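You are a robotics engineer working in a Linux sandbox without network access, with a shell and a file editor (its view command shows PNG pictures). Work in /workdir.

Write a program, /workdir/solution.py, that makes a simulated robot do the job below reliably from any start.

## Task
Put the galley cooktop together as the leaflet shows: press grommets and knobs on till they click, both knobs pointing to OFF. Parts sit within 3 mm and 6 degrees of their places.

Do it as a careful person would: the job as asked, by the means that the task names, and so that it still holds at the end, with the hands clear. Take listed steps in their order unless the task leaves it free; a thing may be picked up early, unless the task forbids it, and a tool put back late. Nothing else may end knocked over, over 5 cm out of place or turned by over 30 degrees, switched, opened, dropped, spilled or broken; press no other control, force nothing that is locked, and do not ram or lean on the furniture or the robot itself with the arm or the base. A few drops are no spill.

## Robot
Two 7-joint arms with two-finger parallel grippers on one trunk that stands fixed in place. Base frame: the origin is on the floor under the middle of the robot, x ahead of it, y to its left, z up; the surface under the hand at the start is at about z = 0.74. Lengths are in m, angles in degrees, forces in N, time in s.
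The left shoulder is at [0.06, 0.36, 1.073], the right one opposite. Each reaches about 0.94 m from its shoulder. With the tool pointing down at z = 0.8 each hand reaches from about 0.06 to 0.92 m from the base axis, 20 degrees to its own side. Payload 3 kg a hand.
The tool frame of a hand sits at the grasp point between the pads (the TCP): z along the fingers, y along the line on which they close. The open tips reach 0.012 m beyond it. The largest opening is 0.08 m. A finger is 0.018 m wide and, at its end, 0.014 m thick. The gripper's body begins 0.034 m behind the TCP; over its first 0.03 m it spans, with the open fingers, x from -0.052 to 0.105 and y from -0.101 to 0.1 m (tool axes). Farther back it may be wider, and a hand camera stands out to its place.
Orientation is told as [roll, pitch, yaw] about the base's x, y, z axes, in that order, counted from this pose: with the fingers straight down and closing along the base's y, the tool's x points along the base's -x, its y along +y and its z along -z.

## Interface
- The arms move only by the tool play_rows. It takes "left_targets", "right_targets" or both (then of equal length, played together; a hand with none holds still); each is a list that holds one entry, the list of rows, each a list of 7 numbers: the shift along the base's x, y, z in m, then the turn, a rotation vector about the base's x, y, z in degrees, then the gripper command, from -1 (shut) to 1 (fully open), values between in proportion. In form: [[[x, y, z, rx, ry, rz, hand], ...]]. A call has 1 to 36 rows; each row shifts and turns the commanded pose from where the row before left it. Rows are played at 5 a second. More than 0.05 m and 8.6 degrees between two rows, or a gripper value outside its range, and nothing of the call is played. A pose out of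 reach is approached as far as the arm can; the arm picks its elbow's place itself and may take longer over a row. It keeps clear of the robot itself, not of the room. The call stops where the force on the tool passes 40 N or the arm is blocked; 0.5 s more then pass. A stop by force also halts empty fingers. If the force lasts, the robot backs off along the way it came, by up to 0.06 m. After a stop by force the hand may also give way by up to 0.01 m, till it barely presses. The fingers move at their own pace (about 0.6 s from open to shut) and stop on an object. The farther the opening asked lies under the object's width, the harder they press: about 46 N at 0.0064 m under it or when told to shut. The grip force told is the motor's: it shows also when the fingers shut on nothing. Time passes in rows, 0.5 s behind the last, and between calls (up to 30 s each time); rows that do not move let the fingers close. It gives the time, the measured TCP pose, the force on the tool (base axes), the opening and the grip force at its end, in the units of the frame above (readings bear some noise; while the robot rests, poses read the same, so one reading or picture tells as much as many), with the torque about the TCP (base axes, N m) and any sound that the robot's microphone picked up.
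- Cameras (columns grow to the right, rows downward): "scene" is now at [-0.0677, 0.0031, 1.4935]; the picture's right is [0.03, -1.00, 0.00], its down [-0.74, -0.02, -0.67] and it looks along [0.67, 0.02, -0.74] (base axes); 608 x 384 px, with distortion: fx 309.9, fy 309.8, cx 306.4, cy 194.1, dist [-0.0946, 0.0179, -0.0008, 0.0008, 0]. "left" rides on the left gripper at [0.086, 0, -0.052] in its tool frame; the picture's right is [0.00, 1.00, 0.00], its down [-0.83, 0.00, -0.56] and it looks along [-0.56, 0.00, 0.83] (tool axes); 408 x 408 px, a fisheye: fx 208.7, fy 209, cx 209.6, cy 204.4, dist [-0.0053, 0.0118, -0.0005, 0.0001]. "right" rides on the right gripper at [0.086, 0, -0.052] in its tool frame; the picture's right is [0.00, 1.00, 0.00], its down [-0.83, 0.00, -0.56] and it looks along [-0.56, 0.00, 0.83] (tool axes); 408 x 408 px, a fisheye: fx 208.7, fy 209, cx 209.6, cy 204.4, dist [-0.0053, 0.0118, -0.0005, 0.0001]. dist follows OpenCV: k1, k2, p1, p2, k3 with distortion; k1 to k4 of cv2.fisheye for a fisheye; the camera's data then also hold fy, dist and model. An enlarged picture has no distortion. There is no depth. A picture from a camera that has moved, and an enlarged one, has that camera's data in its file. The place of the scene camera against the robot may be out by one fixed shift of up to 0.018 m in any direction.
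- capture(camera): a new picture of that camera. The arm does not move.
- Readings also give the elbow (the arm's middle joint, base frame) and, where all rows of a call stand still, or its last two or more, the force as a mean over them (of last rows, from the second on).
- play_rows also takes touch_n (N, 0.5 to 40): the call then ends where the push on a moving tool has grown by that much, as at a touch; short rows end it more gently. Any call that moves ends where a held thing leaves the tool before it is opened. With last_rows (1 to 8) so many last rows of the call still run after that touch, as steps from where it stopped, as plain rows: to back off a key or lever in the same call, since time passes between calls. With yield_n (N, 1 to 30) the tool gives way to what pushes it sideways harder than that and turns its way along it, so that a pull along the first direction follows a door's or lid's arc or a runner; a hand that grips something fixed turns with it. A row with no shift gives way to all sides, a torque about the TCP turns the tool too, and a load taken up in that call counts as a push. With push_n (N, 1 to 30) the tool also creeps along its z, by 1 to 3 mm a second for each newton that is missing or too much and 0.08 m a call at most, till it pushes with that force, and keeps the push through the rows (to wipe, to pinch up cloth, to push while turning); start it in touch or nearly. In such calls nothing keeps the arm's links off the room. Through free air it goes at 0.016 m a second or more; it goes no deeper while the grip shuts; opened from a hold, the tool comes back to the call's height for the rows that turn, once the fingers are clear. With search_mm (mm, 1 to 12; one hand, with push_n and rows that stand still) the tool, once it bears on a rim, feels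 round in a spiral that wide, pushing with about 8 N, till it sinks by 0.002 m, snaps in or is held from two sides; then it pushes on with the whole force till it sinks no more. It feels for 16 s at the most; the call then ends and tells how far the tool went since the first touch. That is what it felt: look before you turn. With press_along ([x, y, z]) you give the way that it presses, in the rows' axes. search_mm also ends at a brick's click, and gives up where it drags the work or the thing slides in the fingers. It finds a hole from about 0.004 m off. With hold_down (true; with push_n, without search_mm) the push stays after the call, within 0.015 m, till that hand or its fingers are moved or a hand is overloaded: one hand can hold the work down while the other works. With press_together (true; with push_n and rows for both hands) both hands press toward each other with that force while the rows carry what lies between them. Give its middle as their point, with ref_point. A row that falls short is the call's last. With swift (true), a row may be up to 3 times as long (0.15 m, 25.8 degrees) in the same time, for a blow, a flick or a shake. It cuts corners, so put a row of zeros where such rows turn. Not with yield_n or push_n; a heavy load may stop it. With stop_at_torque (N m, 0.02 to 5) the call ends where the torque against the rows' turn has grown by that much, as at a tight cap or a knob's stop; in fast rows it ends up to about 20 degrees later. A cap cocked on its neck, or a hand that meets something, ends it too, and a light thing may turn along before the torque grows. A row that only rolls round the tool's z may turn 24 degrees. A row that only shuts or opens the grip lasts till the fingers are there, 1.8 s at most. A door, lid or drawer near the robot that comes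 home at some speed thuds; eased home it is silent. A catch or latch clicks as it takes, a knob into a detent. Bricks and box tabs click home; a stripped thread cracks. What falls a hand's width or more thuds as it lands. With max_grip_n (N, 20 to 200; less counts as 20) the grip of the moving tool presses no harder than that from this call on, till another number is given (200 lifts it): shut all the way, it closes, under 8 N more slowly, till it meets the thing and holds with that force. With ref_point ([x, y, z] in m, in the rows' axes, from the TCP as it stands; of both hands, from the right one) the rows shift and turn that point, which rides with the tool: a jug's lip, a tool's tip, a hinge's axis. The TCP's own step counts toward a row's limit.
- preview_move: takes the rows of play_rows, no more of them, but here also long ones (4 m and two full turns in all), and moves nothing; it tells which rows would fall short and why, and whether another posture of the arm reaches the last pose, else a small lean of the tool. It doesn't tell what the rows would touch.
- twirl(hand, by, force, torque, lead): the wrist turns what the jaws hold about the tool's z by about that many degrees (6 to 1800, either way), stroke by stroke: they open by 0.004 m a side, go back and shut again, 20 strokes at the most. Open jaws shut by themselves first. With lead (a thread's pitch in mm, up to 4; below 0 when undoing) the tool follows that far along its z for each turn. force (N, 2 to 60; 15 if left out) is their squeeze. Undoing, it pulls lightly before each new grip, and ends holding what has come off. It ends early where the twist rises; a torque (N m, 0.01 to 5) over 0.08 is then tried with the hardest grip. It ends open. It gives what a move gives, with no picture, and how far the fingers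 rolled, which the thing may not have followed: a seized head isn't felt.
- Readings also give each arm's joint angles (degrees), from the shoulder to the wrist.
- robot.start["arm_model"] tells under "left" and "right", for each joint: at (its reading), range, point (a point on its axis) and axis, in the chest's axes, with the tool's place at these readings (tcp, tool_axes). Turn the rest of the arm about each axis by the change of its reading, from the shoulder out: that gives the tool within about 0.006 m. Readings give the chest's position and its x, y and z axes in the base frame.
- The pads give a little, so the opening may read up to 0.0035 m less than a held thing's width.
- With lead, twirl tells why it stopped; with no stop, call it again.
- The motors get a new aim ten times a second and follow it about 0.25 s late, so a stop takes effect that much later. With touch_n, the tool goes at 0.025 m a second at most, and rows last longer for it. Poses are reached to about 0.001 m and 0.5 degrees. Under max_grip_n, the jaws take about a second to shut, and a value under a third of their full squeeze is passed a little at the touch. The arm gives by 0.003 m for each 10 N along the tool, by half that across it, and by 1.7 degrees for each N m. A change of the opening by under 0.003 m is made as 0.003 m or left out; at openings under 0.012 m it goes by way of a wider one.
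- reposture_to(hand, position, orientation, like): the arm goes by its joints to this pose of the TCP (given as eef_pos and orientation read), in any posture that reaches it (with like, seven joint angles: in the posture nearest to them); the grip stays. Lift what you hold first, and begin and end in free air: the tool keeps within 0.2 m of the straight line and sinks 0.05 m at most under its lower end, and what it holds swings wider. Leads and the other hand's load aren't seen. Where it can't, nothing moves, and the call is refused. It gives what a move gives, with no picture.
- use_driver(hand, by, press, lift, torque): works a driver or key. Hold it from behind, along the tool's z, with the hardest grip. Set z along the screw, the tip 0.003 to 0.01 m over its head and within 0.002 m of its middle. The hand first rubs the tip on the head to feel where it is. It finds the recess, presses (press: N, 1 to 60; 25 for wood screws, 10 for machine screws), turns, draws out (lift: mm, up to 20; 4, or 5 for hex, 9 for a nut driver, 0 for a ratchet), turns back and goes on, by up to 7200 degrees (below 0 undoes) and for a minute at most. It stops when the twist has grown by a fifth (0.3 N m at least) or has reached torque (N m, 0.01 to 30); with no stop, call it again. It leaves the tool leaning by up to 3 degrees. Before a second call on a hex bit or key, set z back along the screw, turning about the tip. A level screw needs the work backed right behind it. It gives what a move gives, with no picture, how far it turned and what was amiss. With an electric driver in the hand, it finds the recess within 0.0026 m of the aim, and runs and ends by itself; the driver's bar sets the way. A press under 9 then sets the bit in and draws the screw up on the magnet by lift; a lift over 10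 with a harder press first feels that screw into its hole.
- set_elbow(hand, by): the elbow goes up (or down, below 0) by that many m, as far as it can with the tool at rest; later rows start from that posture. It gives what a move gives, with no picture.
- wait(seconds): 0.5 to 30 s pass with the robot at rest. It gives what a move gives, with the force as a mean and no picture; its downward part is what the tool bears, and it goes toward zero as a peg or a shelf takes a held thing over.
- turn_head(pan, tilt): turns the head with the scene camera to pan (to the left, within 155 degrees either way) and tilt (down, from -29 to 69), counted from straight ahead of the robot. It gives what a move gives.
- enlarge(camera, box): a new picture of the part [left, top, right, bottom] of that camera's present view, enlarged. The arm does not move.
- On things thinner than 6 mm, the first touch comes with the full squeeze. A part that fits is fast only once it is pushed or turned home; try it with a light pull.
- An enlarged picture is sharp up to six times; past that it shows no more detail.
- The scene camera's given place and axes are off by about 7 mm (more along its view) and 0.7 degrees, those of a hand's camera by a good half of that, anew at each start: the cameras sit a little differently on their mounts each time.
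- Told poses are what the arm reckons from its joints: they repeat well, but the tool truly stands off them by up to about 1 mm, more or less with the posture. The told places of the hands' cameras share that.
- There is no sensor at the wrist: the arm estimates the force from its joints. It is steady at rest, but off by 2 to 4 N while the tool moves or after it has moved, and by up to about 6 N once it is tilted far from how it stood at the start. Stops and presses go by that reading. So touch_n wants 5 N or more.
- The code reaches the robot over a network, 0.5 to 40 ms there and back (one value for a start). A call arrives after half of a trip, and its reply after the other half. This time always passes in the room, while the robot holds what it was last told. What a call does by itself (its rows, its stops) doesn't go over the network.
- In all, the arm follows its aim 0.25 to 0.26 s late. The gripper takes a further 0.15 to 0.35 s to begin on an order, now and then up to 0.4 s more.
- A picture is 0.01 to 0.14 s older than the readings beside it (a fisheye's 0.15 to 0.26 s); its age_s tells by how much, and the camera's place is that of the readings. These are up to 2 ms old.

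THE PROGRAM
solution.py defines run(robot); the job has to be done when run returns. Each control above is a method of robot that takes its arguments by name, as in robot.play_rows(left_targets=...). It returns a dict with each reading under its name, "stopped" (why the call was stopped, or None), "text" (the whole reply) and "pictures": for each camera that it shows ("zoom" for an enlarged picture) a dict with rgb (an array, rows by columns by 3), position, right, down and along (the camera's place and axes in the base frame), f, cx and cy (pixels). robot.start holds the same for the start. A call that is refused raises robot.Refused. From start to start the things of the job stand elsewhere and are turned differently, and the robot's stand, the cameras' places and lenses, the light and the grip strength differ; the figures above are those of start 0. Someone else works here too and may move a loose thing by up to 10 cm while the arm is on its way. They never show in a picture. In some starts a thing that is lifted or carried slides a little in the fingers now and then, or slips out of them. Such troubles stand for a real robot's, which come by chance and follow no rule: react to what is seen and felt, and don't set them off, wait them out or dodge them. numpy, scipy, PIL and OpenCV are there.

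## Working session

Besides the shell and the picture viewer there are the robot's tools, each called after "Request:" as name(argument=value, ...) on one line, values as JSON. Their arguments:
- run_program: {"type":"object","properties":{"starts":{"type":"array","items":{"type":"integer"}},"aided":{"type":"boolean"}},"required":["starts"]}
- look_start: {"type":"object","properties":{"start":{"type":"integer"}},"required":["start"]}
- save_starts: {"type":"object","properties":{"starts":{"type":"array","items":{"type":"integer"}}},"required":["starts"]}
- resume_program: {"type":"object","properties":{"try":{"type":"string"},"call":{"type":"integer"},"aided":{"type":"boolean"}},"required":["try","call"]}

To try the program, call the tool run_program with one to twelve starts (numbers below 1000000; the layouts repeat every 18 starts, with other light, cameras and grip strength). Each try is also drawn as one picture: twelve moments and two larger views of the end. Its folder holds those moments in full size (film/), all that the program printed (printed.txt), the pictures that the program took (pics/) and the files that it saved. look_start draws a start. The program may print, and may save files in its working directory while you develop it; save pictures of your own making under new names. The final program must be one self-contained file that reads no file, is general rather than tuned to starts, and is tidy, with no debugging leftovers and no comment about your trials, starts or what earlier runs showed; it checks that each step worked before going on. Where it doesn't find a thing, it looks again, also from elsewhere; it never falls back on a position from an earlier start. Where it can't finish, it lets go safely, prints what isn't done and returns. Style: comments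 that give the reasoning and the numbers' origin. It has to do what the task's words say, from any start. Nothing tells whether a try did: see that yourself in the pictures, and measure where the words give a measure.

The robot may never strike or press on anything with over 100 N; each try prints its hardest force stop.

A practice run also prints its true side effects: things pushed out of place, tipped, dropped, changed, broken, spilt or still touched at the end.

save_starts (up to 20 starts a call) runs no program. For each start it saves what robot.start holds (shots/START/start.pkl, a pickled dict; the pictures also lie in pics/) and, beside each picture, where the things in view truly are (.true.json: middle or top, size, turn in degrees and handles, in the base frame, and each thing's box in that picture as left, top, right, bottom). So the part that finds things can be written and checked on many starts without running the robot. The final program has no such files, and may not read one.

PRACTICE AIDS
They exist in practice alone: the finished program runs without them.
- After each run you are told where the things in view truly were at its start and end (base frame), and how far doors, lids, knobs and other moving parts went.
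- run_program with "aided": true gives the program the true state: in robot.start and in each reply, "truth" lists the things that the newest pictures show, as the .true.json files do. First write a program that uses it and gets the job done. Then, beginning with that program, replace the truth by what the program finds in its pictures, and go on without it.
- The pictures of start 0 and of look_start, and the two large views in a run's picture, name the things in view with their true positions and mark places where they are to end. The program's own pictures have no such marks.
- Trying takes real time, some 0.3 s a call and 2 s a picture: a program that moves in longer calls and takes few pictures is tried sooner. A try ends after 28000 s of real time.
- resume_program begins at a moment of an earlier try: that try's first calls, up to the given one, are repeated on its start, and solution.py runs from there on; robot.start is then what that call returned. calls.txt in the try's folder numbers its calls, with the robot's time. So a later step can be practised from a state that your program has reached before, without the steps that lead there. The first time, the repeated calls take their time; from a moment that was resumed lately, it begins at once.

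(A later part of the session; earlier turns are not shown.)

```bash
cd /workdir && ls -la . src dev runs | head -100 && wc -l src/*.py && cat src/a_geometry.py src/b_shapes.py src/c_kit.py
```

```text
.:
total 124
drwxr-xr-x  8 agent agent  4096 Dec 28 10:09 .
drwxr-xr-x 22 root  root   4096 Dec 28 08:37 ..
-rw-r--r--  1 agent agent   758 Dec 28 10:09 build.py
drwxr-xr-x  2 agent agent  4096 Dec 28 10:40 dev
drwxr-xr-x  2 agent agent  4096 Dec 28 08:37 pics
drwxr-xr-x 35 agent agent  4096 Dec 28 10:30 runs
drwxr-xr-x 20 agent agent  4096 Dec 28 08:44 shots
-rw-r--r--  1 agent agent 88815 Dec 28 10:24 solution.py
drwxr-xr-x  2 agent agent  4096 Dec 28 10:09 src
drwxr-xr-x  3 agent agent  4096 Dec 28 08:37 start0

dev:
total 85492
drwxr-xr-x 2 agent agent     4096 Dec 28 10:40 .
drwxr-xr-x 8 agent agent     4096 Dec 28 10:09 ..
-rw-r--r-- 1 agent agent  3044401 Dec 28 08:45 all0.png
-rw-r--r-- 1 agent agent  3104724 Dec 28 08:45 all1.png
-rw-r--r-- 1 agent agent     2606 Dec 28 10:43 bench_0.pkl
-rw-r--r-- 1 agent agent     2770 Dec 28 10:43 bench_1.pkl
-rw-r--r-- 1 agent agent     2770 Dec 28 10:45 bench_10.pkl
-rw-r--r-- 1 agent agent     2770 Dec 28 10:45 bench_11.pkl
-rw-r--r-- 1 agent agent     2770 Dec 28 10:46 bench_12.pkl
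-rw-r--r-- 1 agent agent     2770 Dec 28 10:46 bench_13.pkl
-rw-r--r-- 1 agent agent     2770 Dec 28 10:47 bench_14.pkl
-rw-r--r-- 1 agent agent     2770 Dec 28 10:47 bench_15.pkl
-rw-r--r-- 1 agent agent     2770 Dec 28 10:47 bench_16.pkl
-rw-r--r-- 1 agent agent     2770 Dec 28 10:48 bench_17.pkl
-rw-r--r-- 1 agent agent     2770 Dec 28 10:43 bench_2.pkl
-rw-r--r-- 1 agent agent     2606 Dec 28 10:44 bench_3.pkl
-rw-r--r-- 1 agent agent     2770 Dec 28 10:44 bench_4.pkl
-rw-r--r-- 1 agent agent     2770 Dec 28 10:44 bench_5.pkl
-rw-r--r-- 1 agent agent     2770 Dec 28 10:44 bench_6.pkl
-rw-r--r-- 1 agent agent     2770 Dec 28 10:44 bench_7.pkl
-rw-r--r-- 1 agent agent     2770 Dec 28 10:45 bench_8.pkl
-rw-r--r-- 1 agent agent     2770 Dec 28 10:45 bench_9.pkl
-rw-r--r-- 1 agent agent      440 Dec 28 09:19 cal3.pkl
-rw-r--r-- 1 agent agent     1297 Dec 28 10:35 calib.py
-rw-r--r-- 1 agent agent     1885 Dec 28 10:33 common.py
-rw-r--r-- 1 agent agent     1450 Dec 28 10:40 crop.py
-rw-r--r-- 1 agent agent     3456 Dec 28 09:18 dims.py
-rw-r--r-- 1 agent agent     2469 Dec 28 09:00 explib.py
-rw-r--r-- 1 agent agent 20997470 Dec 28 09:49 hands.pkl
-rw-r--r-- 1 agent agent 20997975 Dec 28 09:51 hands2.pkl
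-rw-r--r-- 1 agent agent     1089 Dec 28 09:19 he.py
-rw-r--r-- 1 agent agent     1347 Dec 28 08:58 hm.py
-rw-r--r-- 1 agent agent     1859 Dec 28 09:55 kit.py
-rw-r--r-- 1 agent agent  2703972 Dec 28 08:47 leaf.png
-rw-r--r-- 1 agent agent  1228499 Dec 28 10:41 m.png
-rw-r--r-- 1 agent agent  3272484 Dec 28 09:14 m2.png
-rw-r--r-- 1 agent agent      709 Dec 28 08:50 mos.py
-rw-r--r-- 1 agent agent      742 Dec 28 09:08 o.py
-rw-r--r-- 1 agent agent     2144 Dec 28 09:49 pads.py
-rw-r--r-- 1 agent agent     2624 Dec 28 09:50 pads2.py
-rw-r--r-- 1 agent agent   836782 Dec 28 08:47 parts.png
-rw-r--r-- 1 agent agent     3581 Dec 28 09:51 parts.py
-rw-r--r-- 1 agent agent      128 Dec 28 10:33 sub.py
-rw-r--r-- 1 agent agent     2185 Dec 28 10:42 survey.py
-rw-r--r-- 1 agent agent     1559 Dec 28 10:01 survey0.py
-rw-r--r-- 1 agent agent  1812049 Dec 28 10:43 sv_0.png
-rw-r--r-- 1 agent agent  1570170 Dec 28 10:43 sv_1.png
-rw-r--r-- 1 agent agent  1184521 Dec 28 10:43 sv_20.png
-rw-r--r-- 1 agent agent  2067564 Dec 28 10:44 sv_21.png
-rw-r--r-- 1 agent agent  1974830 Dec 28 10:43 sv_22.png
-rw-r--r-- 1 agent agent  1761199 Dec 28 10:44 sv_23.png
-rw-r--r-- 1 agent agent  1994331 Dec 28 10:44 sv_24.png
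-rw-r--r-- 1 agent agent  1118986 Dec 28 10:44 sv_25.png
-rw-r--r-- 1 agent agent  1904982 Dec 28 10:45 sv_26.png
-rw-r--r-- 1 agent agent  1111489 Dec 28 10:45 sv_27.png
-rw-r--r-- 1 agent agent  1929182 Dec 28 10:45 sv_28.png
-rw-r--r-- 1 agent agent  1847509 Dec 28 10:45 sv_29.png
-rw-r--r-- 1 agent agent  1795427 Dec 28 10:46 sv_30.png
-rw-r--r-- 1 agent agent  1385742 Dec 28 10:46 sv_31.png
-rw-r--r-- 1 agent agent  2176708 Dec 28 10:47 sv_32.png
-rw-r--r-- 1 agent agent  2162116 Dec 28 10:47 sv_33.png
-rw-r--r-- 1 agent agent  1798941 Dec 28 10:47 sv_34.png
-rw-r--r-- 1 agent agent  1541195 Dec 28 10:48 sv_35.png
-rw-r--r-- 1 agent agent     6185 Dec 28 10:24 tail.py
-rw-r--r-- 1 agent agent     1156 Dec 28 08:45 truth.py

runs:
total 140
drwxr-xr-x 35 agent agent 4096 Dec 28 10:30 .
drwxr-xr-x  8 agent agent 4096 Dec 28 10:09 ..
drwxr-xr-x  3 agent agent 4096 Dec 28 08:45 002_start1
drwxr-xr-x  4 agent agent 4096 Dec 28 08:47 003_start3
drwxr-xr-x  4 agent agent 4096 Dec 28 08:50 004_start3
drwxr-xr-x  4 agent agent 4096 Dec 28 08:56 005_start3
drwxr-xr-x  4 agent agent 4096 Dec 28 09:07 006_start3
drwxr-xr-x  4 agent agent 4096 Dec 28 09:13 007_start1
drwxr-xr-x  4 agent agent 4096 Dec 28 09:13 007_start11
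drwxr-xr-x  4 agent agent 4096 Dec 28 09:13 007_start12
drwxr-xr-x  4 agent agent 4096 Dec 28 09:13 007_start17
drwxr-xr-x  4 agent agent 4096 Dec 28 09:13 007_start5
drwxr-xr-x  4 agent agent 4096 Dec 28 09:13 007_start9
drwxr-xr-x  4 agent agent 4096 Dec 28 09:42 008_start3
drwxr-xr-x  4 agent agent 4096 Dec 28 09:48 009_start21
drwxr-xr-x  4 agent agent 4096 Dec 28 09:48 009_start22
drwxr-xr-x  4 agent agent 4096 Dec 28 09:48 009_start24
   87 src/a_geometry.py
  120 src/b_shapes.py
  146 src/c_kit.py
  198 src/d_vision.py
  291 src/e_bench.py
  226 src/f_arm.py
  191 src/g_plan.py
  482 src/h_job.py
 1741 total
import cv2
import numpy as np
from scipy import ndimage
from scipy.spatial.transform import Rotation

MM = 0.001
DEG = np.pi / 180
UP = np.array([0.0, 0.0, 1.0])


# ---------------------------------------------------------------------------
# Poses: 4 x 4 matrices, lengths in m, angles in radians
# ---------------------------------------------------------------------------

def pose(at=(0, 0, 0), turn=(0, 0, 0)):
    """The pose with this origin and this rotation vector."""
    T = np.eye(4)
    T[:3, :3] = cv2.Rodrigues(np.array(turn, float))[0]
    T[:3, 3] = at
    return T


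def yawed(angle):
    return pose(turn=(0, 0, angle))


def nudged(T, shift, turn=(0, 0, 0)):
    """T shifted, and turned about its own origin, both in the outer frame's axes."""
    new = pose(T[:3, 3] + shift, turn)
    new[:3, :3] = new[:3, :3] @ T[:3, :3]
    return new


def raised(T, height):
    return pose(UP * height) @ T


def inverse(T):
    return np.linalg.inv(T)


def carry(T, points):
    return np.asarray(points) @ T[:3, :3].T + T[:3, 3]


def unit(v):
    return v / (np.linalg.norm(v, axis=-1, keepdims=True) + 1e-12)


def angle_between(a, b):
    return np.arccos(np.clip(np.sum(unit(a) * unit(b), axis=-1), -1, 1))


def turn_between(A, B):
    """The rotation vector, in the outer frame's axes, that turns A into B."""
    return Rotation.from_matrix(B[:3, :3] @ A[:3, :3].T).as_rotvec()


def lean_of(axis):
    """The shortest rotation vector that takes the vertical to this axis."""
    side = np.cross(UP, axis) + [1e-9, 0, 0]
    return unit(side) * angle_between(UP, axis)


def wrapped(angle):
    return (angle + np.pi) % (2 * np.pi) - np.pi


def grid(*axes):
    """All combinations of the values on each axis, as rows."""
    return np.stack(np.meshgrid(*axes, indexing="ij"), -1).reshape(-1, len(axes))


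def span(reach, step):
    """Values from -reach to reach, with zero among them."""
    return np.arange(-round(reach / step), round(reach / step) + 1) * step


def turns_about_z(count, within=2 * np.pi):
    return np.array([yawed(within * k / count) for k in range(count)])


def products(first, second):
    """Each of the first poses times each of the second."""
    return (np.asarray(first)[:, None] @ np.asarray(second)[None]).reshape(-1, 4, 4)


# ---------------------------------------------------------------------------
# Shapes: the edges that a camera sees of a thing
# ---------------------------------------------------------------------------

def ring(x, y, z, radius):
    """The corners of a level circle."""
    a = np.linspace(0, 2 * np.pi, 73)
    return np.column_stack([x + radius * np.cos(a), y + radius * np.sin(a), np.full(73, z)])


def rectangle(x0, x1, y0, y1, z):
    return np.array([(x0, y0, z), (x1, y0, z), (x1, y1, z), (x0, y1, z), (x0, y0, z)], float)


def along_line(corners, step):
    """Evenly spaced points on a polyline, with its direction at each."""
    corners = np.asarray(corners, float)
    legs = np.diff(corners, axis=0)
    run = np.r_[0, np.cumsum(np.linalg.norm(legs, axis=1))]
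    count = max(int(round(run[-1] / step)), 1)
    s = (np.arange(count) + 0.5) * run[-1] / count
    leg = np.clip(np.searchsorted(run, s) - 1, 0, len(legs) - 1)
    ways = unit(legs)[leg]
    return corners[leg] + ways * (s - run[leg])[:, None], ways


class Shape:
    """A thing made of turned pieces, boxes and round wires, all given in mm.

    lathes: (x, y, outer, bore), with both profiles as (z, radius) pairs from below.
    boxes:  (low corner, high corner); their edges count only if given as lines too.
    wires:  (start, end, radius).
    lines:  polylines that show as edges.
    """

    def __init__(self, step, lathes=(), boxes=(), wires=(), lines=()):
        self.step = step * MM
        self.lathes = [(np.array([x, y]) * MM, np.array(outer, float) * MM,
                        np.array(bore or [(0, 0)], float) * MM) for x, y, outer, bore in lathes]
        self.boxes = [np.array(box, float) * MM for box in boxes]
        self.wires = [(*along_line(np.array([a, b]) * MM, self.step), radius * MM)
                      for a, b, radius in wires]
        curves = [np.array(line, float) * MM for line in lines]
        for middle, outer, bore in self.lathes:
            curves += [ring(*middle, z, radius) for z, radius in (*outer, *bore) if radius > 0]
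        samples = [along_line(curve, self.step) for curve in curves]
        self.points = np.vstack([p for p, _ in samples] or [np.zeros((0, 3))])
        self.ways = np.vstack([w for _, w in samples] or [np.zeros((0, 3))])
        self.skin = self.surface()
        cloud = np.vstack([self.points, self.skin])
        self.middle = (cloud.min(0) + cloud.max(0)) / 2
        self.radius = np.linalg.norm(cloud - self.middle, axis=1).max()

    def surface(self):
        """Points all over the outside, a step apart; bores count as filled."""
        points = [np.zeros((0, 3))]
        for middle, outer, _ in self.lathes:
            profile = np.vstack([(outer[0, 0], 0), outer, (outer[-1, 0], 0)])
            for z, radius in (*along_line(profile, self.step)[0], *outer):
                points.append(along_line(ring(*middle, z, radius + 1e-5), self.step)[0])
        for low, high in self.boxes:
            cells = grid(*(np.linspace(a, b, int((b - a) / self.step) + 2) for a, b in zip(low, high)))
            points.append(cells[((cells == low) | (cells == high)).any(1)])
        for p, _, radius in self.wires:
            points += [p + radius * way for way in (*np.eye(3), *-np.eye(3))]
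        return np.vstack(points)

    def hides(self, points, eye):
        """Whether this shape stands between each point and the eye (own frame)."""
        slack = 0.25 * MM                   # so that an edge doesn't hide itself
        rays = unit(eye - points)
        hidden = np.zeros(len(points), bool)
        for low, high in self.boxes:
            a, b = (np.array([low + slack, high - slack])[:, None] - points) / (rays + 1e-12)
            enter, leave = np.minimum(a, b).max(1), np.maximum(a, b).min(1)
            hidden |= leave > np.maximum(enter, 0)
        for middle, outer, bore in self.lathes:
            # Follow each ray through the slab that the turned piece lies in.
            a, b = (outer[[0, -1], :1] - points[:, 2]) / (rays[:, 2] + 1e-12)
            nearest = np.sum((np.r_[middle, outer[:, 0].mean()] - points) * rays, axis=1)
            size = np.hypot(outer[:, 1].max(), np.ptp(outer[:, 0]) / 2)
            enter = np.maximum(np.maximum(np.minimum(a, b), nearest - size), 0)
            leave = np.minimum(np.maximum(a, b), nearest + size)
            t = enter[:, None] + (leave - enter)[:, None] * np.linspace(0.03, 0.97, 14)
            q = points[:, None] + t[..., None] * rays[:, None]
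            r, z = np.hypot(q[..., 0] - middle[0], q[..., 1] - middle[1]), q[..., 2]
            inside = enter[:, None] < leave[:, None]
            for level in (z - slack, z + slack):
                hollow = np.interp(level, *bore.T, left=0, right=0)
                inside = inside & (r < np.interp(level, *outer.T, left=0, right=0) - slack) \
                    & ((hollow == 0) | (r > hollow + slack))
            hidden |= inside.any(1)
        return hidden

    def edges(self, eye):
        """Points and directions of the edges and outlines seen from the eye (own frame)."""
        points, ways = [self.points], [self.ways]
        for middle, outer, _ in self.lathes:
            offset = eye[:2] - middle
            for (z0, r0), (z1, r1) in zip(outer, outer[1:]):
                if z1 - z0 < 2 * MM:
                    continue
                # The outline of a cone lies where its tangent plane holds the eye.
                cosine = (r0 + (r1 - r0) * (eye[2] - z0) / (z1 - z0)) / (np.hypot(*offset) + 1e-9)
                for side in (-1, 1) if abs(cosine) < 1 else ():
                    a = np.arctan2(offset[1], offset[0]) + side * np.arccos(cosine)
                    spoke = np.array([np.cos(a), np.sin(a)])
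                    p, w = along_line([(*(middle + r0 * spoke), z0), (*(middle + r1 * spoke), z1)],
                                      self.step)
                    points.append(p)
                    ways.append(w)
        for p, w, radius in self.wires:
            side = unit(np.cross(w, eye - p)) * radius
            points += [p + side, p - side]
            ways += [w, w]
        points, ways = np.vstack(points), np.vstack(ways)
        seen = ~self.hides(points, eye)
        return points[seen], ways[seen]


# ---------------------------------------------------------------------------
# The kit, in mm, as measured in enlarged pictures. The cooktop's frame has its origin in the
# middle of the top plate, x from the knobs to the burners, y toward the large burner.
# ---------------------------------------------------------------------------

TABLE = -57
PLATE = (-125, 125, -170, 170, 0)           # from x to x, from y to y, top
BOARD = (-155, 175, -430, 430, -48)         # the body is clamped to this board, the rack fixed on it
RACK = (-125, 119, -407, -383, -39)
RACK_HOLES = [(x, -395) for x in (-105, -37, 31, 99)]
LARGE, SMALL = (32, 82), (32, -82)          # the burners
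FOOT = 57.5                                 # a pan support's feet, from its middle in x and y
HOLES = [(x + s * FOOT, y - s * FOOT) for x, y in (LARGE, SMALL) for s in (1, -1)]
SPINDLES = [(-86, 60), (-86, -60)]          # each with its OFF dot 28.5 further along x

FITTINGS = [(*LARGE, [(0, 33), (11, 29)], [(10.9, 14), (11, 14)]),
            (*SMALL, [(0, 26), (11, 22)], [(10.9, 10), (11, 10)]),
            *[(x, y, [(0, 8), (8.1, 8), (9, 7), (9.01, 3), (19, 3), (20, 2)], None) for x, y in SPINDLES]]
MARKS = [rectangle(*PLATE), *[ring(x, y, 0, 5.7) for x, y in HOLES],
         *[ring(x + 28.5, y, 0, 2.5) for x, y in SPINDLES]]
COOKTOP = Shape(2.5, FITTINGS, lines=MARKS)
KIT = Shape(6, FITTINGS, [((-125, -170, -10), (125, 170, 0)), ((-105, -150, -48), (105, 150, -10))],
            lines=[*MARKS, rectangle(*BOARD), rectangle(*RACK)])
# The leaflet stands behind the cooktop and leans back; its frame is at the middle of its foot.
LEAFLET = Shape(8, lines=[[(0, -210, 1), (0, 210, 1), (148, 210, 264), (148, -210, 264), (0, -210, 1)]])

TOOL_DOWN = np.diag([-1.0, 1.0, -1.0, 1.0])             # the tool's axes at orientation [0, 0, 0]
LYING = pose(turn=(0, np.pi / 2, 0))
INVERTED = pose(turn=(0, np.pi, 0))


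def leaning(degrees, count):
    """Stances that lean by so much, to so many sides."""
    return products(turns_about_z(count), [pose(turn=(0, degrees * DEG, 0))])


def rim_handles(low, high, leans):
    """Ways to hold a round part by its wall between two heights: the tool's poses and their costs.

    The pads meet the wall along a line. The more of it lies on them (they span 8 either way in
    the tool's x and -5 to 11 in its z), the safer the hold; 4.5 is the least that is taken.
    """
    handles, costs = [], []
    line = np.outer(np.linspace(low, high, 25), UP) * MM
    for lean, x, z in grid(leans, (-6, -3, 0, 3, 6), (3, 5, 6.5, 7.5, 9)):
        handle = pose(line.mean(0), (0, lean * DEG, 0)) @ TOOL_DOWN @ pose((-x * MM, 0, -z * MM))
        across, _, along = carry(inverse(handle), line).T / MM
        held = np.mean((abs(across) < 8) & (along > -5) & (along < 11)) * (high - low)
        if held >= 4.5:
            handles.append(handle)
            costs.append(0.4 * max(8 - held, 0) + (x / 5) ** 2 + 0.01 * abs(lean))
    return np.array(handles), np.array(costs)


class Kind:
    """One sort of part. Its frame has the origin in the middle of its underside, as fitted.

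    width: where the pads hold it.  seats: its places.  entry: how far it sinks into one.
    symmetry: in how many turns about its axis it looks alike (24 stands for round).
    stances: the attitudes from which the search for it in a picture starts, likeliest first.
    clarity: the shares of its edges that a picture must bear out for a likely and for a certain
    sighting. They differ since some edges are faint, such as black on black.
    """

    def __init__(self, name, colour, shape, width, handles, seats, entry, stances, clarity,
                 symmetry=24, clicks=False, soft=False, marked=None):
        self.name, self.colour, self.shape, self.clarity = name, colour, shape, clarity
        self.width, self.entry = width * MM, entry * MM
        self.handles, self.handle_costs = handles
        self.seats = [pose(np.array(seat) * MM) for seat in seats]
        self.stances, self.symmetry, self.turns = stances, symmetry, turns_about_z(symmetry)
        self.round, self.clicks, self.soft = symmetry == 24, clicks, soft
        self.solid, self.height = bool(shape.lathes), shape.skin[:, 2].max()
        # The points at which its colour shows.
        self.marked = shape.skin[::len(shape.skin) // 80] if marked is None else np.array(marked) * MM


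ROUND_STANCES = [[np.eye(4)], leaning(22, 8), [*leaning(45, 8), INVERTED]]
SMALL_LEANS = span(40, 10)


def crown(size, burner, radius, spigot, recess):
    shape = Shape(2, [(0, 0, [(0, spigot - 1), (1, spigot), (9, spigot), (9.01, radius), (21, radius)],
                       [(14, recess), (20, recess), (21, recess + 1)])])
    return Kind(f"{size} burner crown", "gold", shape, 2 * radius, rim_handles(9, 21, SMALL_LEANS),
                [(*burner, 2)], 9, ROUND_STANCES, (0.46, 0.58))


def disc(size, burner, radius, spigot):
    shape = Shape(2, [(0, 0, [(0, spigot - 1), (1, spigot), (5.9, spigot), (5.91, radius),
                              (13.1, radius), (15, 0)], None)])
    return Kind(f"{size} burner disc", "dark", shape, 2 * radius, rim_handles(6, 13, SMALL_LEANS),
                [(*burner, 17)], 6, ROUND_STANCES, (0.56, 0.74))


def grommet():
    shape = Shape(1, [(0, 0, [(0, 3.7), (0.8, 4.6), (8, 4.6), (8.01, 8.5), (18, 8.5)],
                       [(9, 3.4), (16.5, 3.4), (18, 5)])])
    stances = [[np.eye(4)], [*leaning(84, 12), *leaning(25, 6), INVERTED],
               [*leaning(55, 10), *leaning(115, 10), *leaning(150, 6)]]
    return Kind("grommet", "red", shape, 17, rim_handles(8, 18, np.arange(-170, 181, 10)),
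                [(x, y, -8) for x, y in HOLES], 8, stances, (0.45, 0.72), clicks=True, soft=True)


def pan_support():
    """A square wire frame on four posts, with four fingers that rise from it and point inward."""
    quarter = [((FOOT, FOOT, 0), (FOOT, FOOT, 22), 2.7), ((FOOT, 3 - FOOT, 25), (FOOT, FOOT - 3, 25), 2.85),
               ((FOOT, 0, 28), (FOOT, 0, 39), 2.85), ((FOOT - 5, 0, 44), (18, 0, 44), 2.85)]
    wires = [(carry(turn, a), carry(turn, b), radius) for turn in turns_about_z(4) for a, b, radius in quarter]
    shape = Shape(3, wires=wires)
    # It is held by a finger's tip, near its weight, and with the camera outside, to see it whole.
    handles = [pose((-0.029, 0, 0.044), (0, lean * DEG, 0)) @ TOOL_DOWN @ pose((0, 0, -0.005))
               for lean in (0, -15, 15)]
    return Kind("pan support", "dark", shape, 6, (np.array(handles), np.array([0, 1, 1])),
                [(*LARGE, 0), (*SMALL, 0)], 10, [turns_about_z(15, np.pi / 2)], (0.55, 0.76), symmetry=4,
                marked=np.vstack([points for points, _, _ in shape.wires])[::3] / MM)


def bezel():
    shape = Shape(2, [(0, 0, [(0, 22), (7, 22), (8, 21)], [(0, 8.5), (8, 8.5)])])
    return Kind("bezel", "dark", shape, 44, rim_handles(0, 7.5, SMALL_LEANS),
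                [(x, y, 0) for x, y in SPINDLES], 9, [*ROUND_STANCES[:2], leaning(45, 8)], (0.58, 0.75),
                marked=ring(0, 0, 8, 15))


def knob():
    """A skirt with a fin on it. The fin's red stripe points along x, which is OFF when seated."""
    fin = [rectangle(-14.8, 14.8, -5.7, 5.7, 26), rectangle(3.2, 14.6, -1.6, 1.6, 26),
           *[[(x, y, 14), (x, y, 26)] for x, y in grid((-14.8, 14.8), (-5.7, 5.7))]]
    shape = Shape(1.5, [(0, 0, [(0, 17), (12, 17), (13, 16)], None)],
                  [((-14.8, -5.7, 12), (14.8, 5.7, 26))], lines=fin)
    handles, costs = rim_handles(0, 12, SMALL_LEANS)
    stances = [turns_about_z(18), products(leaning(24, 6), turns_about_z(12))]
    return Kind("knob", "red", shape, 34, (products(turns_about_z(24), handles), np.tile(costs, 24)),
                [(x, y, 9) for x, y in SPINDLES], 11, stances, (0.48, 0.61), symmetry=1, clicks=True,
                marked=[(x, 0, 26) for x in range(5, 14)])


# The leaflet's steps 2 to 7; its step 1 is the body, which already stands on the board.
STEPS = [[grommet()],
         [crown("large", LARGE, 29, 12.5, 18), crown("small", SMALL, 22, 8.5, 13)],
         [disc("large", LARGE, 29, 17.5), disc("small", SMALL, 22, 12.5)],
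         [pan_support()], [bezel()], [knob()]]
KINDS = [kind for step in STEPS for kind in step]
```

```bash
cd /workdir && cat src/d_vision.py src/e_bench.py
```

```text
# ---------------------------------------------------------------------------
# Vision: laying shapes on the edges of a picture
# ---------------------------------------------------------------------------

def camera_pose(picture):
    """The camera's pose as the robot tells it."""
    T = pose(picture["position"])
    axes = np.column_stack([picture["right"], picture["down"], picture["along"]])
    T[:3, :3] = Rotation.from_matrix(axes).as_matrix()
    return T


class View:
    """An enlarged picture (it has no distortion) with its camera's pose."""

    def __init__(self, picture, mount=np.eye(4), screens=()):
        self.rgb = np.asarray(picture["rgb"], np.float32)
        self.size = np.array(self.rgb.shape[1::-1])
        self.f, self.centre = picture["f"], np.array([picture["cx"], picture["cy"]])
        self.told = camera_pose(picture)
        self.camera = self.told @ mount     # mount: how the camera truly sits against the told pose
        self.screens = list(screens)        # (shape, pose) of what may be in the way
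        self.tensors, self.maps = {}, {}    # worked out when first needed

    def pixels(self, seen):
        """Pixels of points given in the camera's frame."""
        return self.centre + self.f * seen[..., :2] / np.maximum(seen[..., 2:], 1e-3)

    def project(self, points):
        return self.pixels(carry(inverse(self.camera), points))

    def point_at(self, pixels, height):
        """Where the pixels' rays meet the level plane at this height."""
        rays = (pixels - self.centre) / self.f @ self.camera[:3, :2].T + self.camera[:3, 2]
        return self.camera[:3, 3] + rays * (height - self.camera[2, 3]) / np.minimum(rays[..., 2:], -1e-3)

    def scale_at(self, point):
        """Pixels per metre."""
        return self.f / max(carry(inverse(self.camera), point)[2], 0.02)

    def shows(self, seen):
        """Whether points, given in the camera's frame, are in the picture and not screened."""
        pixels = self.pixels(seen)
        shown = np.all((pixels > 2) & (pixels < self.size - 3), axis=-1) & (seen[:, 2] > 0.02)
        rays = unit(seen)
        for screen, T in self.screens:
            to_screen = inverse(T) @ self.camera
            middle = carry(inverse(to_screen), screen.middle)
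            near = shown & (np.linalg.norm(np.cross(rays, middle), axis=1) < screen.radius)
            if near.any():
                shown[near] = ~screen.hides(carry(to_screen, seen[near]), to_screen[:3, 3])
        return shown

    def contrast(self, pixels, normals, blur=1.0):
        """The colour step across edges of these normals, as a share of the brightness there."""
        blur = 1.4 ** round(np.log(max(blur, 1.0)) / np.log(1.4))
        if blur not in self.tensors:
            smooth = cv2.GaussianBlur(self.rgb, (0, 0), blur)
            gx, gy = (cv2.Sobel(smooth, cv2.CV_32F, *order) * (blur / 3.2) for order in ((1, 0), (0, 1)))
            self.tensors[blur] = np.dstack([(gx * gx).mean(2), (gx * gy).mean(2), (gy * gy).mean(2),
                                            cv2.blur(smooth.mean(2), (5, 5)) + 25])
        xx, xy, yy, light = np.moveaxis(
            cv2.remap(self.tensors[blur], pixels.astype(np.float32), None, cv2.INTER_LINEAR), -1, 0)
        nx, ny = normals[:, :1], normals[:, 1:]
        across = np.maximum(nx * nx * xx + 2 * nx * ny * xy + ny * ny * yy, 0)
        step = np.sqrt(across) - 1.5 * np.sqrt(np.maximum(xx + yy - across, 0))
        return np.maximum(step, 0), np.maximum(light, 25)


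def outline(shape, view, seen_as):
    """A shape's visible edges: own points, pixels, normals, and the length (m) each stands for.

    seen_as is the shape's pose in the camera's frame.
    """
    points, ways = shape.edges(inverse(seen_as)[:3, 3])
    seen = carry(seen_as, points)
    pixels = view.pixels(seen)
    tangents = view.pixels(carry(seen_as, points + ways * shape.step)) - pixels
    keep = view.shows(seen)
    lengths = np.minimum(np.linalg.norm(tangents, axis=1) * seen[:, 2] / view.f, shape.step)
    return points[keep], pixels[keep], unit(tangents[keep, ::-1] * [1, -1]), lengths[keep]


def belief(step, light):
    """0 to 1: how surely a colour step is an edge. Grain and shading stay under some 4 %."""
    share = (step / light) ** 2
    return share / (share + 0.05 ** 2)


def nearest_edges(view, pixels, normals, reach):
    """For each pixel, the offset along its normal to the likeliest edge, and the belief in it."""
    offsets = np.linspace(-reach, reach, 21)
    step, light = view.contrast(pixels[:, None] + offsets[:, None] * normals[:, None], normals, reach / 7)
    inner = step[:, 1:-1]
    peak = (inner >= step[:, :-2]) & (inner > step[:, 2:])
    sure = belief(inner, light[:, 1:-1]) * peak
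    best = np.argmax(sure * inner ** 0.3 * np.exp(-1.5 * (offsets[1:-1] / reach) ** 2), axis=1)
    row = np.arange(len(pixels))
    a, b, c = (step[row, best + k] for k in range(3))
    between = np.clip(0.5 * (a - c) / np.minimum(a - 2 * b + c, -1e-6), -0.5, 0.5)
    return offsets[best + 1] + between * reach / 10, sure[row, best]


def settle(pairs, seen_as, spread, reaches):
    """Robust least squares of shapes' edges on pictures' edges.

    pairs are (shape, view). seen_as(x) gives each shape's pose in its camera's frame for the
    unknowns x, which start at zero and are expected within spread. Each round looks for edges
    within the next of reaches (m). Returns x.
    """
    spread = np.array(spread, float)
    x = np.zeros(len(spread))
    for reach in reaches:
        matches = []
        for k, ((shape, view), T) in enumerate(zip(pairs, seen_as(x))):
            points, pixels, normals, lengths = outline(shape, view, T)
            if len(points) < 3:
                continue
            scale = view.f / np.median(carry(T, points)[:, 2])
            window = max(reach * scale, 2.5)
            offsets, sure = nearest_edges(view, pixels, normals, window)
            # Neighbouring points err together: 4 mm of edge count as one measurement.
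            noise = max(0.12 * window, 0.08 * MM * scale)
            matches.append((k, view, points, normals / noise, pixels + offsets[:, None] * normals,
                            sure * lengths / (4 * MM)))
        if not matches:
            break

        def misfit(values):
            poses = seen_as(values)
            return np.concatenate([np.sum((view.pixels(carry(poses[k], points)) - found) * normals, axis=1)
                                   for k, view, points, normals, found, _ in matches])

        weights, errors = np.concatenate([match[-1] for match in matches]), misfit(x)
        slopes = np.column_stack([(misfit(x + 1e-5 * e) - errors) / 1e-5 for e in np.eye(len(x))])
        change = np.zeros(len(x))
        for width in (5, 3, 2, 2):
            trust = weights / (1 + ((errors + slopes @ change) / width) ** 2) ** 2
            change = -np.linalg.solve(slopes.T * trust @ slopes + np.diag(spread ** -2),
                                      slopes.T * trust @ errors + x / spread ** 2)
        x += change
    return x


def fit(shape, T, views, spread, reaches, axes=np.eye(3)):
    """The pose near T that lays the shape on the views' edges.

    spread: how far it may shift along (mm) and turn about (degrees) the given axes.
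    """
    middle = carry(T, shape.middle)
    cameras = [inverse(view.camera) for view in views]

    def moved(x):
        return pose(middle + axes @ x[:3], axes @ x[3:]) @ pose(-middle) @ T

    return moved(settle([(shape, view) for view in views], lambda x: [c @ moved(x) for c in cameras],
                        np.array(spread) * ([MM] * 3 + [DEG] * 3), np.array(reaches) * MM))


def borne_out(shape, T, views):
    """The length (m) of the shape's edges that the views bear out, and the length in view."""
    found = total = 0.0
    for view in views:
        _, pixels, normals, lengths = outline(shape, view, inverse(view.camera) @ T)
        if len(pixels):
            slack = max(0.35 * MM * view.scale_at(carry(T, shape.middle)), 0.9)
            offsets, sure = nearest_edges(view, pixels, normals, 2.5 * slack)
            found += np.sum(lengths * sure * np.exp(-0.5 * (offsets / slack) ** 2))
            total += lengths.sum()
    return found, total


def sweep(shape, T, view, shifts, blur, weights=1.0):
    """The one of the shifts that lays the most edges on the view's, give or take blur (m).

    Returns the length (m) of those edges, less a toll on all that should show, and the shifted T.
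    """
    to_camera = inverse(view.camera)
    points, _, normals, lengths = outline(shape, view, to_camera @ T)
    if len(points) < 3:
        return -np.inf, T
    every = len(points) // 120 + 1          # some hundred points tell enough
    points, normals, lengths = points[::every], normals[::every], lengths[::every] * every
    pixels = view.pixels(carry(to_camera @ T, points)[:, None] + shifts @ to_camera[:3, :3].T)
    step, light = view.contrast(pixels, normals, blur * view.scale_at(carry(T, shape.middle)))
    found = weights * (lengths @ belief(step, light))
    return found.max() - 0.4 * lengths.sum(), nudged(T, shifts[found.argmax()])


def fit_from_afar(shape, T, view, reach, spread, reaches):
    """fit() for a guess that is off by up to reach (m) any way, where other edges would mislead it."""
    across, tries = span(reach, reach / 20), []
    for depth in span(reach, reach / 5):
        shifts = grid(across, across, [depth]) @ view.camera[:3, :3].T
        tries.append(fit(shape, sweep(shape, T, view, shifts, reach / 25)[1], [view], spread, reaches))
    return max(tries, key=lambda T: borne_out(shape, T, [view])[0])


# ---------------------------------------------------------------------------
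# What stands where
# ---------------------------------------------------------------------------

class Part:
    """One part as last seen, with the score and merit that judge() gave the sighting."""

    def __init__(self, kind, T, score=0.0, merit=0.0):
        self.kind, self.T, self.score, self.merit = kind, T, score, merit
        self.seat = None                    # the number of its kind's seat, once it is checked there
        self.fast = False                   # whether it has clicked home

    @property
    def middle(self):
        return carry(self.T, self.kind.shape.middle)

    def overlaps(self, other):
        """Whether the two are so close that they must be one and the same thing."""
        sizes = [part.kind.shape.radius for part in (self, other)]
        # Depth is the least sure, so two sightings of a small part may lie 15 mm apart.
        return self.kind.solid == other.kind.solid \
            and np.linalg.norm(self.middle - other.middle) < max(0.45 * sum(sizes), 0.015)


class Bench:
    """The cooktop with its board, the leaflet and the parts, in the base frame."""

    def __init__(self):
        self.cooktop = self.leaflet = None
        self.parts = []

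    def screens(self, without=None):
        return [(part.kind.shape, part.T) for part in self.parts if part is not without]

    def open_seats(self, kind):
        taken = [part.seat for part in self.parts if part.kind is kind]
        return [number for number in range(len(kind.seats)) if number not in taken]

    def missing(self, least_score=-np.inf):
        """The kinds of which a part hasn't been found, or not as surely as that."""
        found = [part.kind for part in self.parts if part.score > least_score or part.seat is not None]
        return [kind for kind in KINDS if found.count(kind) < len(kind.seats)]

    def take_in(self, sighting):
        """Add what was seen. Of two sightings at one spot, or too many of a kind, the best count."""
        loose = [part for part in self.parts if part.seat is None] + [sighting]
        self.parts = [part for part in self.parts if part.seat is not None]
        for part in sorted(loose, key=lambda part: -part.merit):
            if part.kind in self.missing() and not any(part.overlaps(other) for other in self.parts):
                self.parts.append(part)

    def shift(self, change):
        """Correct all poses alike."""
        self.cooktop = change @ self.cooktop
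        self.leaflet = None if self.leaflet is None else change @ self.leaflet
        for part in self.parts:
            part.T = change @ part.T


class Terrain:
    """The height of all that the hand must keep off, in 1 mm cells of the cooktop's frame."""

    CORNER, CELLS = np.array([-500, -850]), (1100, 1700)

    def __init__(self, bench, parts):
        self.frame = inverse(bench.cooktop)
        # Beyond the area that is searched lie other things; they are taken to be 6 cm high.
        self.ground = np.full(self.CELLS, TABLE + 60, np.float32)
        for x0, x1, y0, y1, top in ((-500, 600, -640, 640, TABLE), BOARD, RACK, PLATE):
            (i0, j0), (i1, j1) = [(x0, y0), (x1, y1)] - self.CORNER
            self.ground[i0:i1, j0:j1] = top
        self.ground *= MM
        # What a part may rest on: edges are known to 2 mm, and a grommet may stand in the rack.
        self.highest, self.lowest = (grow(self.ground, np.ones((5, 5), np.uint8)) for grow in (cv2.dilate, cv2.erode))
        for hole in RACK_HOLES:
            cv2.circle(self.lowest, (hole - self.CORNER)[::-1], 11, BOARD[-1] * MM, -1)
        heights = self.ground.copy()
        things = [carry(bench.cooktop, COOKTOP.skin), *(carry(part.T, part.kind.shape.skin) for part in parts)]
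        if bench.leaflet is not None:
            x, y = grid(np.arange(0, 200, 3), span(210, 3)).T
            things.append(carry(bench.leaflet, np.column_stack([x, y, np.minimum(8 + 1.8 * x, 270)]) * MM))
        points = carry(self.frame, np.vstack(things))
        np.maximum.at(heights, self.cells(points[:, 0], points[:, 1]), points[:, 2])
        # Widened by the berth that the fingers keep (2 mm), and the rest of the hand (9 mm).
        self.tight = cv2.dilate(heights, np.ones((5, 5), np.uint8))
        self.wide = cv2.dilate(heights, np.ones((19, 19), np.uint8))

    def cells(self, x, y):
        return tuple(np.clip((v / MM - corner).astype(np.int32), 0, count - 1)
                     for v, corner, count in zip((x, y), self.CORNER, self.CELLS))

    def gaps(self, poses, points, heights):
        """For each pose, how far the lowest of the points riding on it stays over the heights."""
        local = (self.frame @ poses).astype(np.float32)
        points = np.column_stack([points, np.ones(len(points))]).astype(np.float32).T
        gaps = np.zeros(len(poses))
        for first in range(0, len(poses), 500):
            x, y, z = (local[first:first + 500, axis] @ points for axis in range(3))
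            gaps[first:first + 500] = (z - heights[self.cells(x, y)]).min(1)
        return gaps

    def floor_under(self, point):
        """The base-frame height of the table, board, rack or plate under the point."""
        x, y, _ = carry(self.frame, point[None]).T
        return self.ground[self.cells(x, y)][0] - self.frame[2, 3]


# ---------------------------------------------------------------------------
# Finding things in pictures
# ---------------------------------------------------------------------------

def search_widely(shape, T, view, reach, degrees):
    """A level thing's pose, from a guess that may be off by reach (m) and by so many degrees."""
    for step, turns in ((0.008, span(degrees, 2.5)), (0.002, span(1.5, 0.75))):
        shifts = grid(span(reach, step), span(reach, step), [0])
        _, T = max((sweep(shape, T @ yawed(turn * DEG), view, shifts, step / 2) for turn in turns),
                   key=lambda result: result[0])
        reach = step
    return T


def likeness(view, colour):
    """0 to 1 for each pixel: how well it has the colour. The ratios hold under all colour casts."""
    if colour not in view.maps:
        r, g, b = np.moveaxis(cv2.GaussianBlur(view.rgb, (0, 0), 1) + 6, -1, 0)
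        if colour == "red":
            score = np.minimum((r / np.maximum(g, b) - 1.3) / 0.5, (2.1 - g / b) / 0.4)
        elif colour == "gold":
            score = np.minimum((g / b - 1.65) / 0.6, (1.9 - r / g) / 0.3)
        else:
            # Darker than what surrounds it, and grey: that leaves out shadows on the tan board.
            light = r + g + b
            around = cv2.morphologyEx(cv2.resize(light, None, fx=1 / 8, fy=1 / 8), cv2.MORPH_CLOSE,
                                      np.ones((31, 31), np.uint8))
            around = np.minimum(cv2.resize(around, light.shape[::-1]), np.percentile(light, 65))
            score = np.minimum((0.85 - light / around) / 0.4, (1.9 - r / b) / 0.5)
        view.maps[colour] = np.clip(score, 0, 1)
    return view.maps[colour]


def colour_match(kind, T, view, shifts=np.zeros((1, 3))):
    """For each shift of T, 0.3 to 1 by how well the part's colour shows; 0 if it is out of sight."""
    to_camera = inverse(view.camera)
    seen = carry(to_camera @ T, kind.marked)
    facing = ~kind.shape.hides(kind.marked, inverse(to_camera @ T)[:3, 3])
    shown = facing & view.shows(seen)
    if shown.sum() < max(0.3 * facing.sum(), 1):
        return np.zeros(len(shifts))
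    pixels = view.pixels(seen[shown][:, None] + shifts @ to_camera[:3, :3].T).astype(np.float32)
    colour = cv2.remap(likeness(view, kind.colour), pixels, None, cv2.INTER_LINEAR)
    return 0.3 + 0.7 * np.minimum(colour / 0.35, 1).mean(0)


def judge(kind, T, view):
    """How well the view bears out a part at T.

    The score is over 0 for a likely sighting and over 1 for a certain one. The merit, the length
    (m) of edge beyond what a likely sighting needs, decides between rival explanations.
    """
    found, total = borne_out(kind.shape, T, [view])
    likely, certain = kind.clarity
    merit = found * colour_match(kind, T, view)[0] - likely * total
    return (merit / total / (certain - likely), merit) if total else (-np.inf, -np.inf)


def recognise(kind, view, pixel, floor, reach, guess=None):
    """The best pose for a part that stands on the floor (a height) within reach (m) of a pixel.

    Returns (score, merit, pose), as judge() rates it.
    """
    detail = 1 / view.scale_at(view.point_at(pixel, floor))
    step = max(reach / 12, 1.5 * detail)
    shifts = grid(span(reach, step), span(reach, step), [0])
    tilt = 15 if kind.round or kind.clicks else 4
    spread = [6, 6, 6, tilt, tilt, 15]
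    reaches = np.maximum(np.array([2, 1.5, 1.5, 1, 1, 0.6]) * max(step / MM, 1.2), 0.8)
    best = (-np.inf, -np.inf, None)
    for stances in kind.stances if guess is None else [[guess], *kind.stances]:
        tries = []
        for stance in stances:
            T = pose(-stance[:3, :3] @ kind.shape.middle - stance[:3, 3]) @ stance
            T = pose(view.point_at(pixel, floor - carry(T, kind.shape.skin)[:, 2].min())) @ T
            tries.append(sweep(kind.shape, T, view, shifts, step / 2, colour_match(kind, T, view, shifts)))
        for _, T in sorted(tries, key=lambda result: -result[0])[:4]:
            T = fit(kind.shape, T, [view], spread, reaches)
            best = max(best, (*judge(kind, T, view), T), key=lambda result: result[1])
        if best[0] > 1:
            break
    return best


def squared_up(kind, T):
    """T with a round part's y axis level: the line across which a leaning part is best pinched."""
    if not kind.round:
        return T
    x, y, z = T[:3, 2]
    tilt, bearing = np.arctan2(np.hypot(x, y), z), np.arctan2(y, x)
    if np.hypot(x, y) < np.sin(5 * DEG):
        tilt, bearing = (0 if z > 0 else np.pi), 0
    return pose(carry(T, kind.shape.middle), (0, 0, bearing)) @ pose(turn=(0, tilt, 0)) @ pose(-kind.shape.middle)


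def grounded(kind, T, view, terrain):
    """T slid along the line of sight till the part rests: from afar its size tells little of depth."""
    ray = T[:3, 3] - view.camera[:3, 3]
    slides = span(0.03, 0.001)              # as shares of the distance, which its size gives to 1 %
    poses = np.array([nudged(T, ray * slide) for slide in slides])
    afloat, sunk = (terrain.gaps(poses, kind.shape.skin, heights) for heights in (terrain.highest, terrain.lowest))
    # A part may rest on another one; then no slide brings it down, and it stays as it was seen.
    misfit = np.minimum(((np.maximum(afloat, 0) + np.minimum(sunk, 0)) / 0.001) ** 2, 6)
    return poses[np.argmin(misfit + (slides / 0.012) ** 2)]


def silhouette(view, points, border):
    """A mask of the convex outline round the points, with a border in pixels."""
    mask = np.zeros(view.size[::-1], np.uint8)
    hull = cv2.convexHull(np.clip(view.project(points), -5000, 5000).astype(np.int32))
    cv2.fillConvexPoly(mask, hull, 1)
    cv2.polylines(mask, [hull], True, 1, 2 * int(border) + 1)
    return mask > 0


def spot_parts(view, bench, terrain, least_likeness):
    """Add the view's parts to the bench: each patch of a part's colour is tried as each such kind."""
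    cooktop, table = bench.cooktop, bench.cooktop[2, 3] + TABLE * MM
    per_mm = view.scale_at(view.point_at(view.size / 2, table)) * MM
    # The area searched: the board, and as far round it as things may lie or be moved.
    pixels = np.dstack(np.meshgrid(*map(np.arange, view.size)))
    x, y, _ = np.moveaxis(carry(terrain.frame, view.point_at(pixels, table)), -1, 0)
    unexplained = (x > -0.185) & (x < 0.3) & (abs(y) < 0.62)
    # Dark, but no parts: the gap under the plate's front edge, and the leaflet's print.
    unexplained &= ~silhouette(view, carry(cooktop, grid((-0.125, -0.105), (-0.17, 0.17), (-0.045, 0))), 0)
    if bench.leaflet is not None:
        unexplained &= ~silhouette(view, carry(bench.leaflet, LEAFLET.points), 4 * per_mm)
    for part in bench.parts:
        if part.score > 1 or part.seat is not None:
            unexplained &= ~cover(view, part, 3 * per_mm)

    # Colour, whether solid or of wire, and the least patch (mm2): the knob's stripe has 35.
    for colour, solid, least in (("red", True, 14), ("gold", True, 300), ("dark", True, 250), ("dark", False, 600)):
        kinds = [kind for kind in KINDS if kind.colour == colour and kind.solid == solid]
        mask = (likeness(view, colour) > least_likeness) & unexplained
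        if colour != "red" and solid:
            disc = cv2.getStructuringElement(cv2.MORPH_ELLIPSE, (int(8 * per_mm) | 1,) * 2)
            mask = cv2.morphologyEx(mask.astype(np.uint8), cv2.MORPH_OPEN, disc) > 0
        for _ in range(20):
            labels, count = ndimage.label(mask & unexplained)
            areas = np.bincount(labels.ravel())[1:] / per_mm ** 2
            if not count or areas.max() < least or not set(kinds) & set(bench.missing(least_score=1)):
                break
            patch = labels == areas.argmax() + 1
            mask &= ~patch
            middle = pixels[patch].mean(0)
            # A part that the picture's edge cuts is whole in the next picture; wire spreads wide.
            if min(*middle, *(view.size - middle)) < 22 * per_mm \
                    or not solid and min(cv2.minAreaRect(pixels[patch].astype(np.float32))[1]) < 30 * per_mm:
                continue
            part = explain_patch(kinds, view, middle, bench, terrain)
            if part is not None:
                bench.take_in(part)
                covered = cover(view, part, 3 * per_mm)
                unexplained &= ~covered
                if covered[patch].mean() > 0.1:
                    mask |= patch           # what is left of it may be a neighbour


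def cover(view, part, border):
    """A mask of the pixels that a part takes up, with a border in pixels."""
    points = carry(part.T, part.kind.shape.skin)
    if part.kind.solid:
        return silhouette(view, points, border)
    mask = np.zeros(view.size[::-1], np.uint8)
    for pixel in np.clip(view.project(points), -5000, 5000).astype(int):
        cv2.circle(mask, pixel, int(border) + 1, 1, -1)
    return mask > 0


def explain_patch(kinds, view, pixel, bench, terrain):
    """The part that best explains a patch of colour, if any does."""
    plate = bench.cooktop[2, 3]
    floor = plate
    if terrain.floor_under(view.point_at(pixel, plate + 0.005)) < plate - 0.001:
        floor = plate + (BOARD[-1] - 3) * MM
    best = None
    for kind in kinds:
        score, merit, T = recognise(kind, view, pixel, floor, min(0.9 * kind.shape.radius, 0.07))
        if merit > (0 if best is None else best.merit):
            T = grounded(kind, T, view, terrain)
            if terrain.gaps(T[None], kind.shape.skin, terrain.lowest)[0] > -0.012:
                best = Part(kind, squared_up(kind, T), score, merit)
    return best
```

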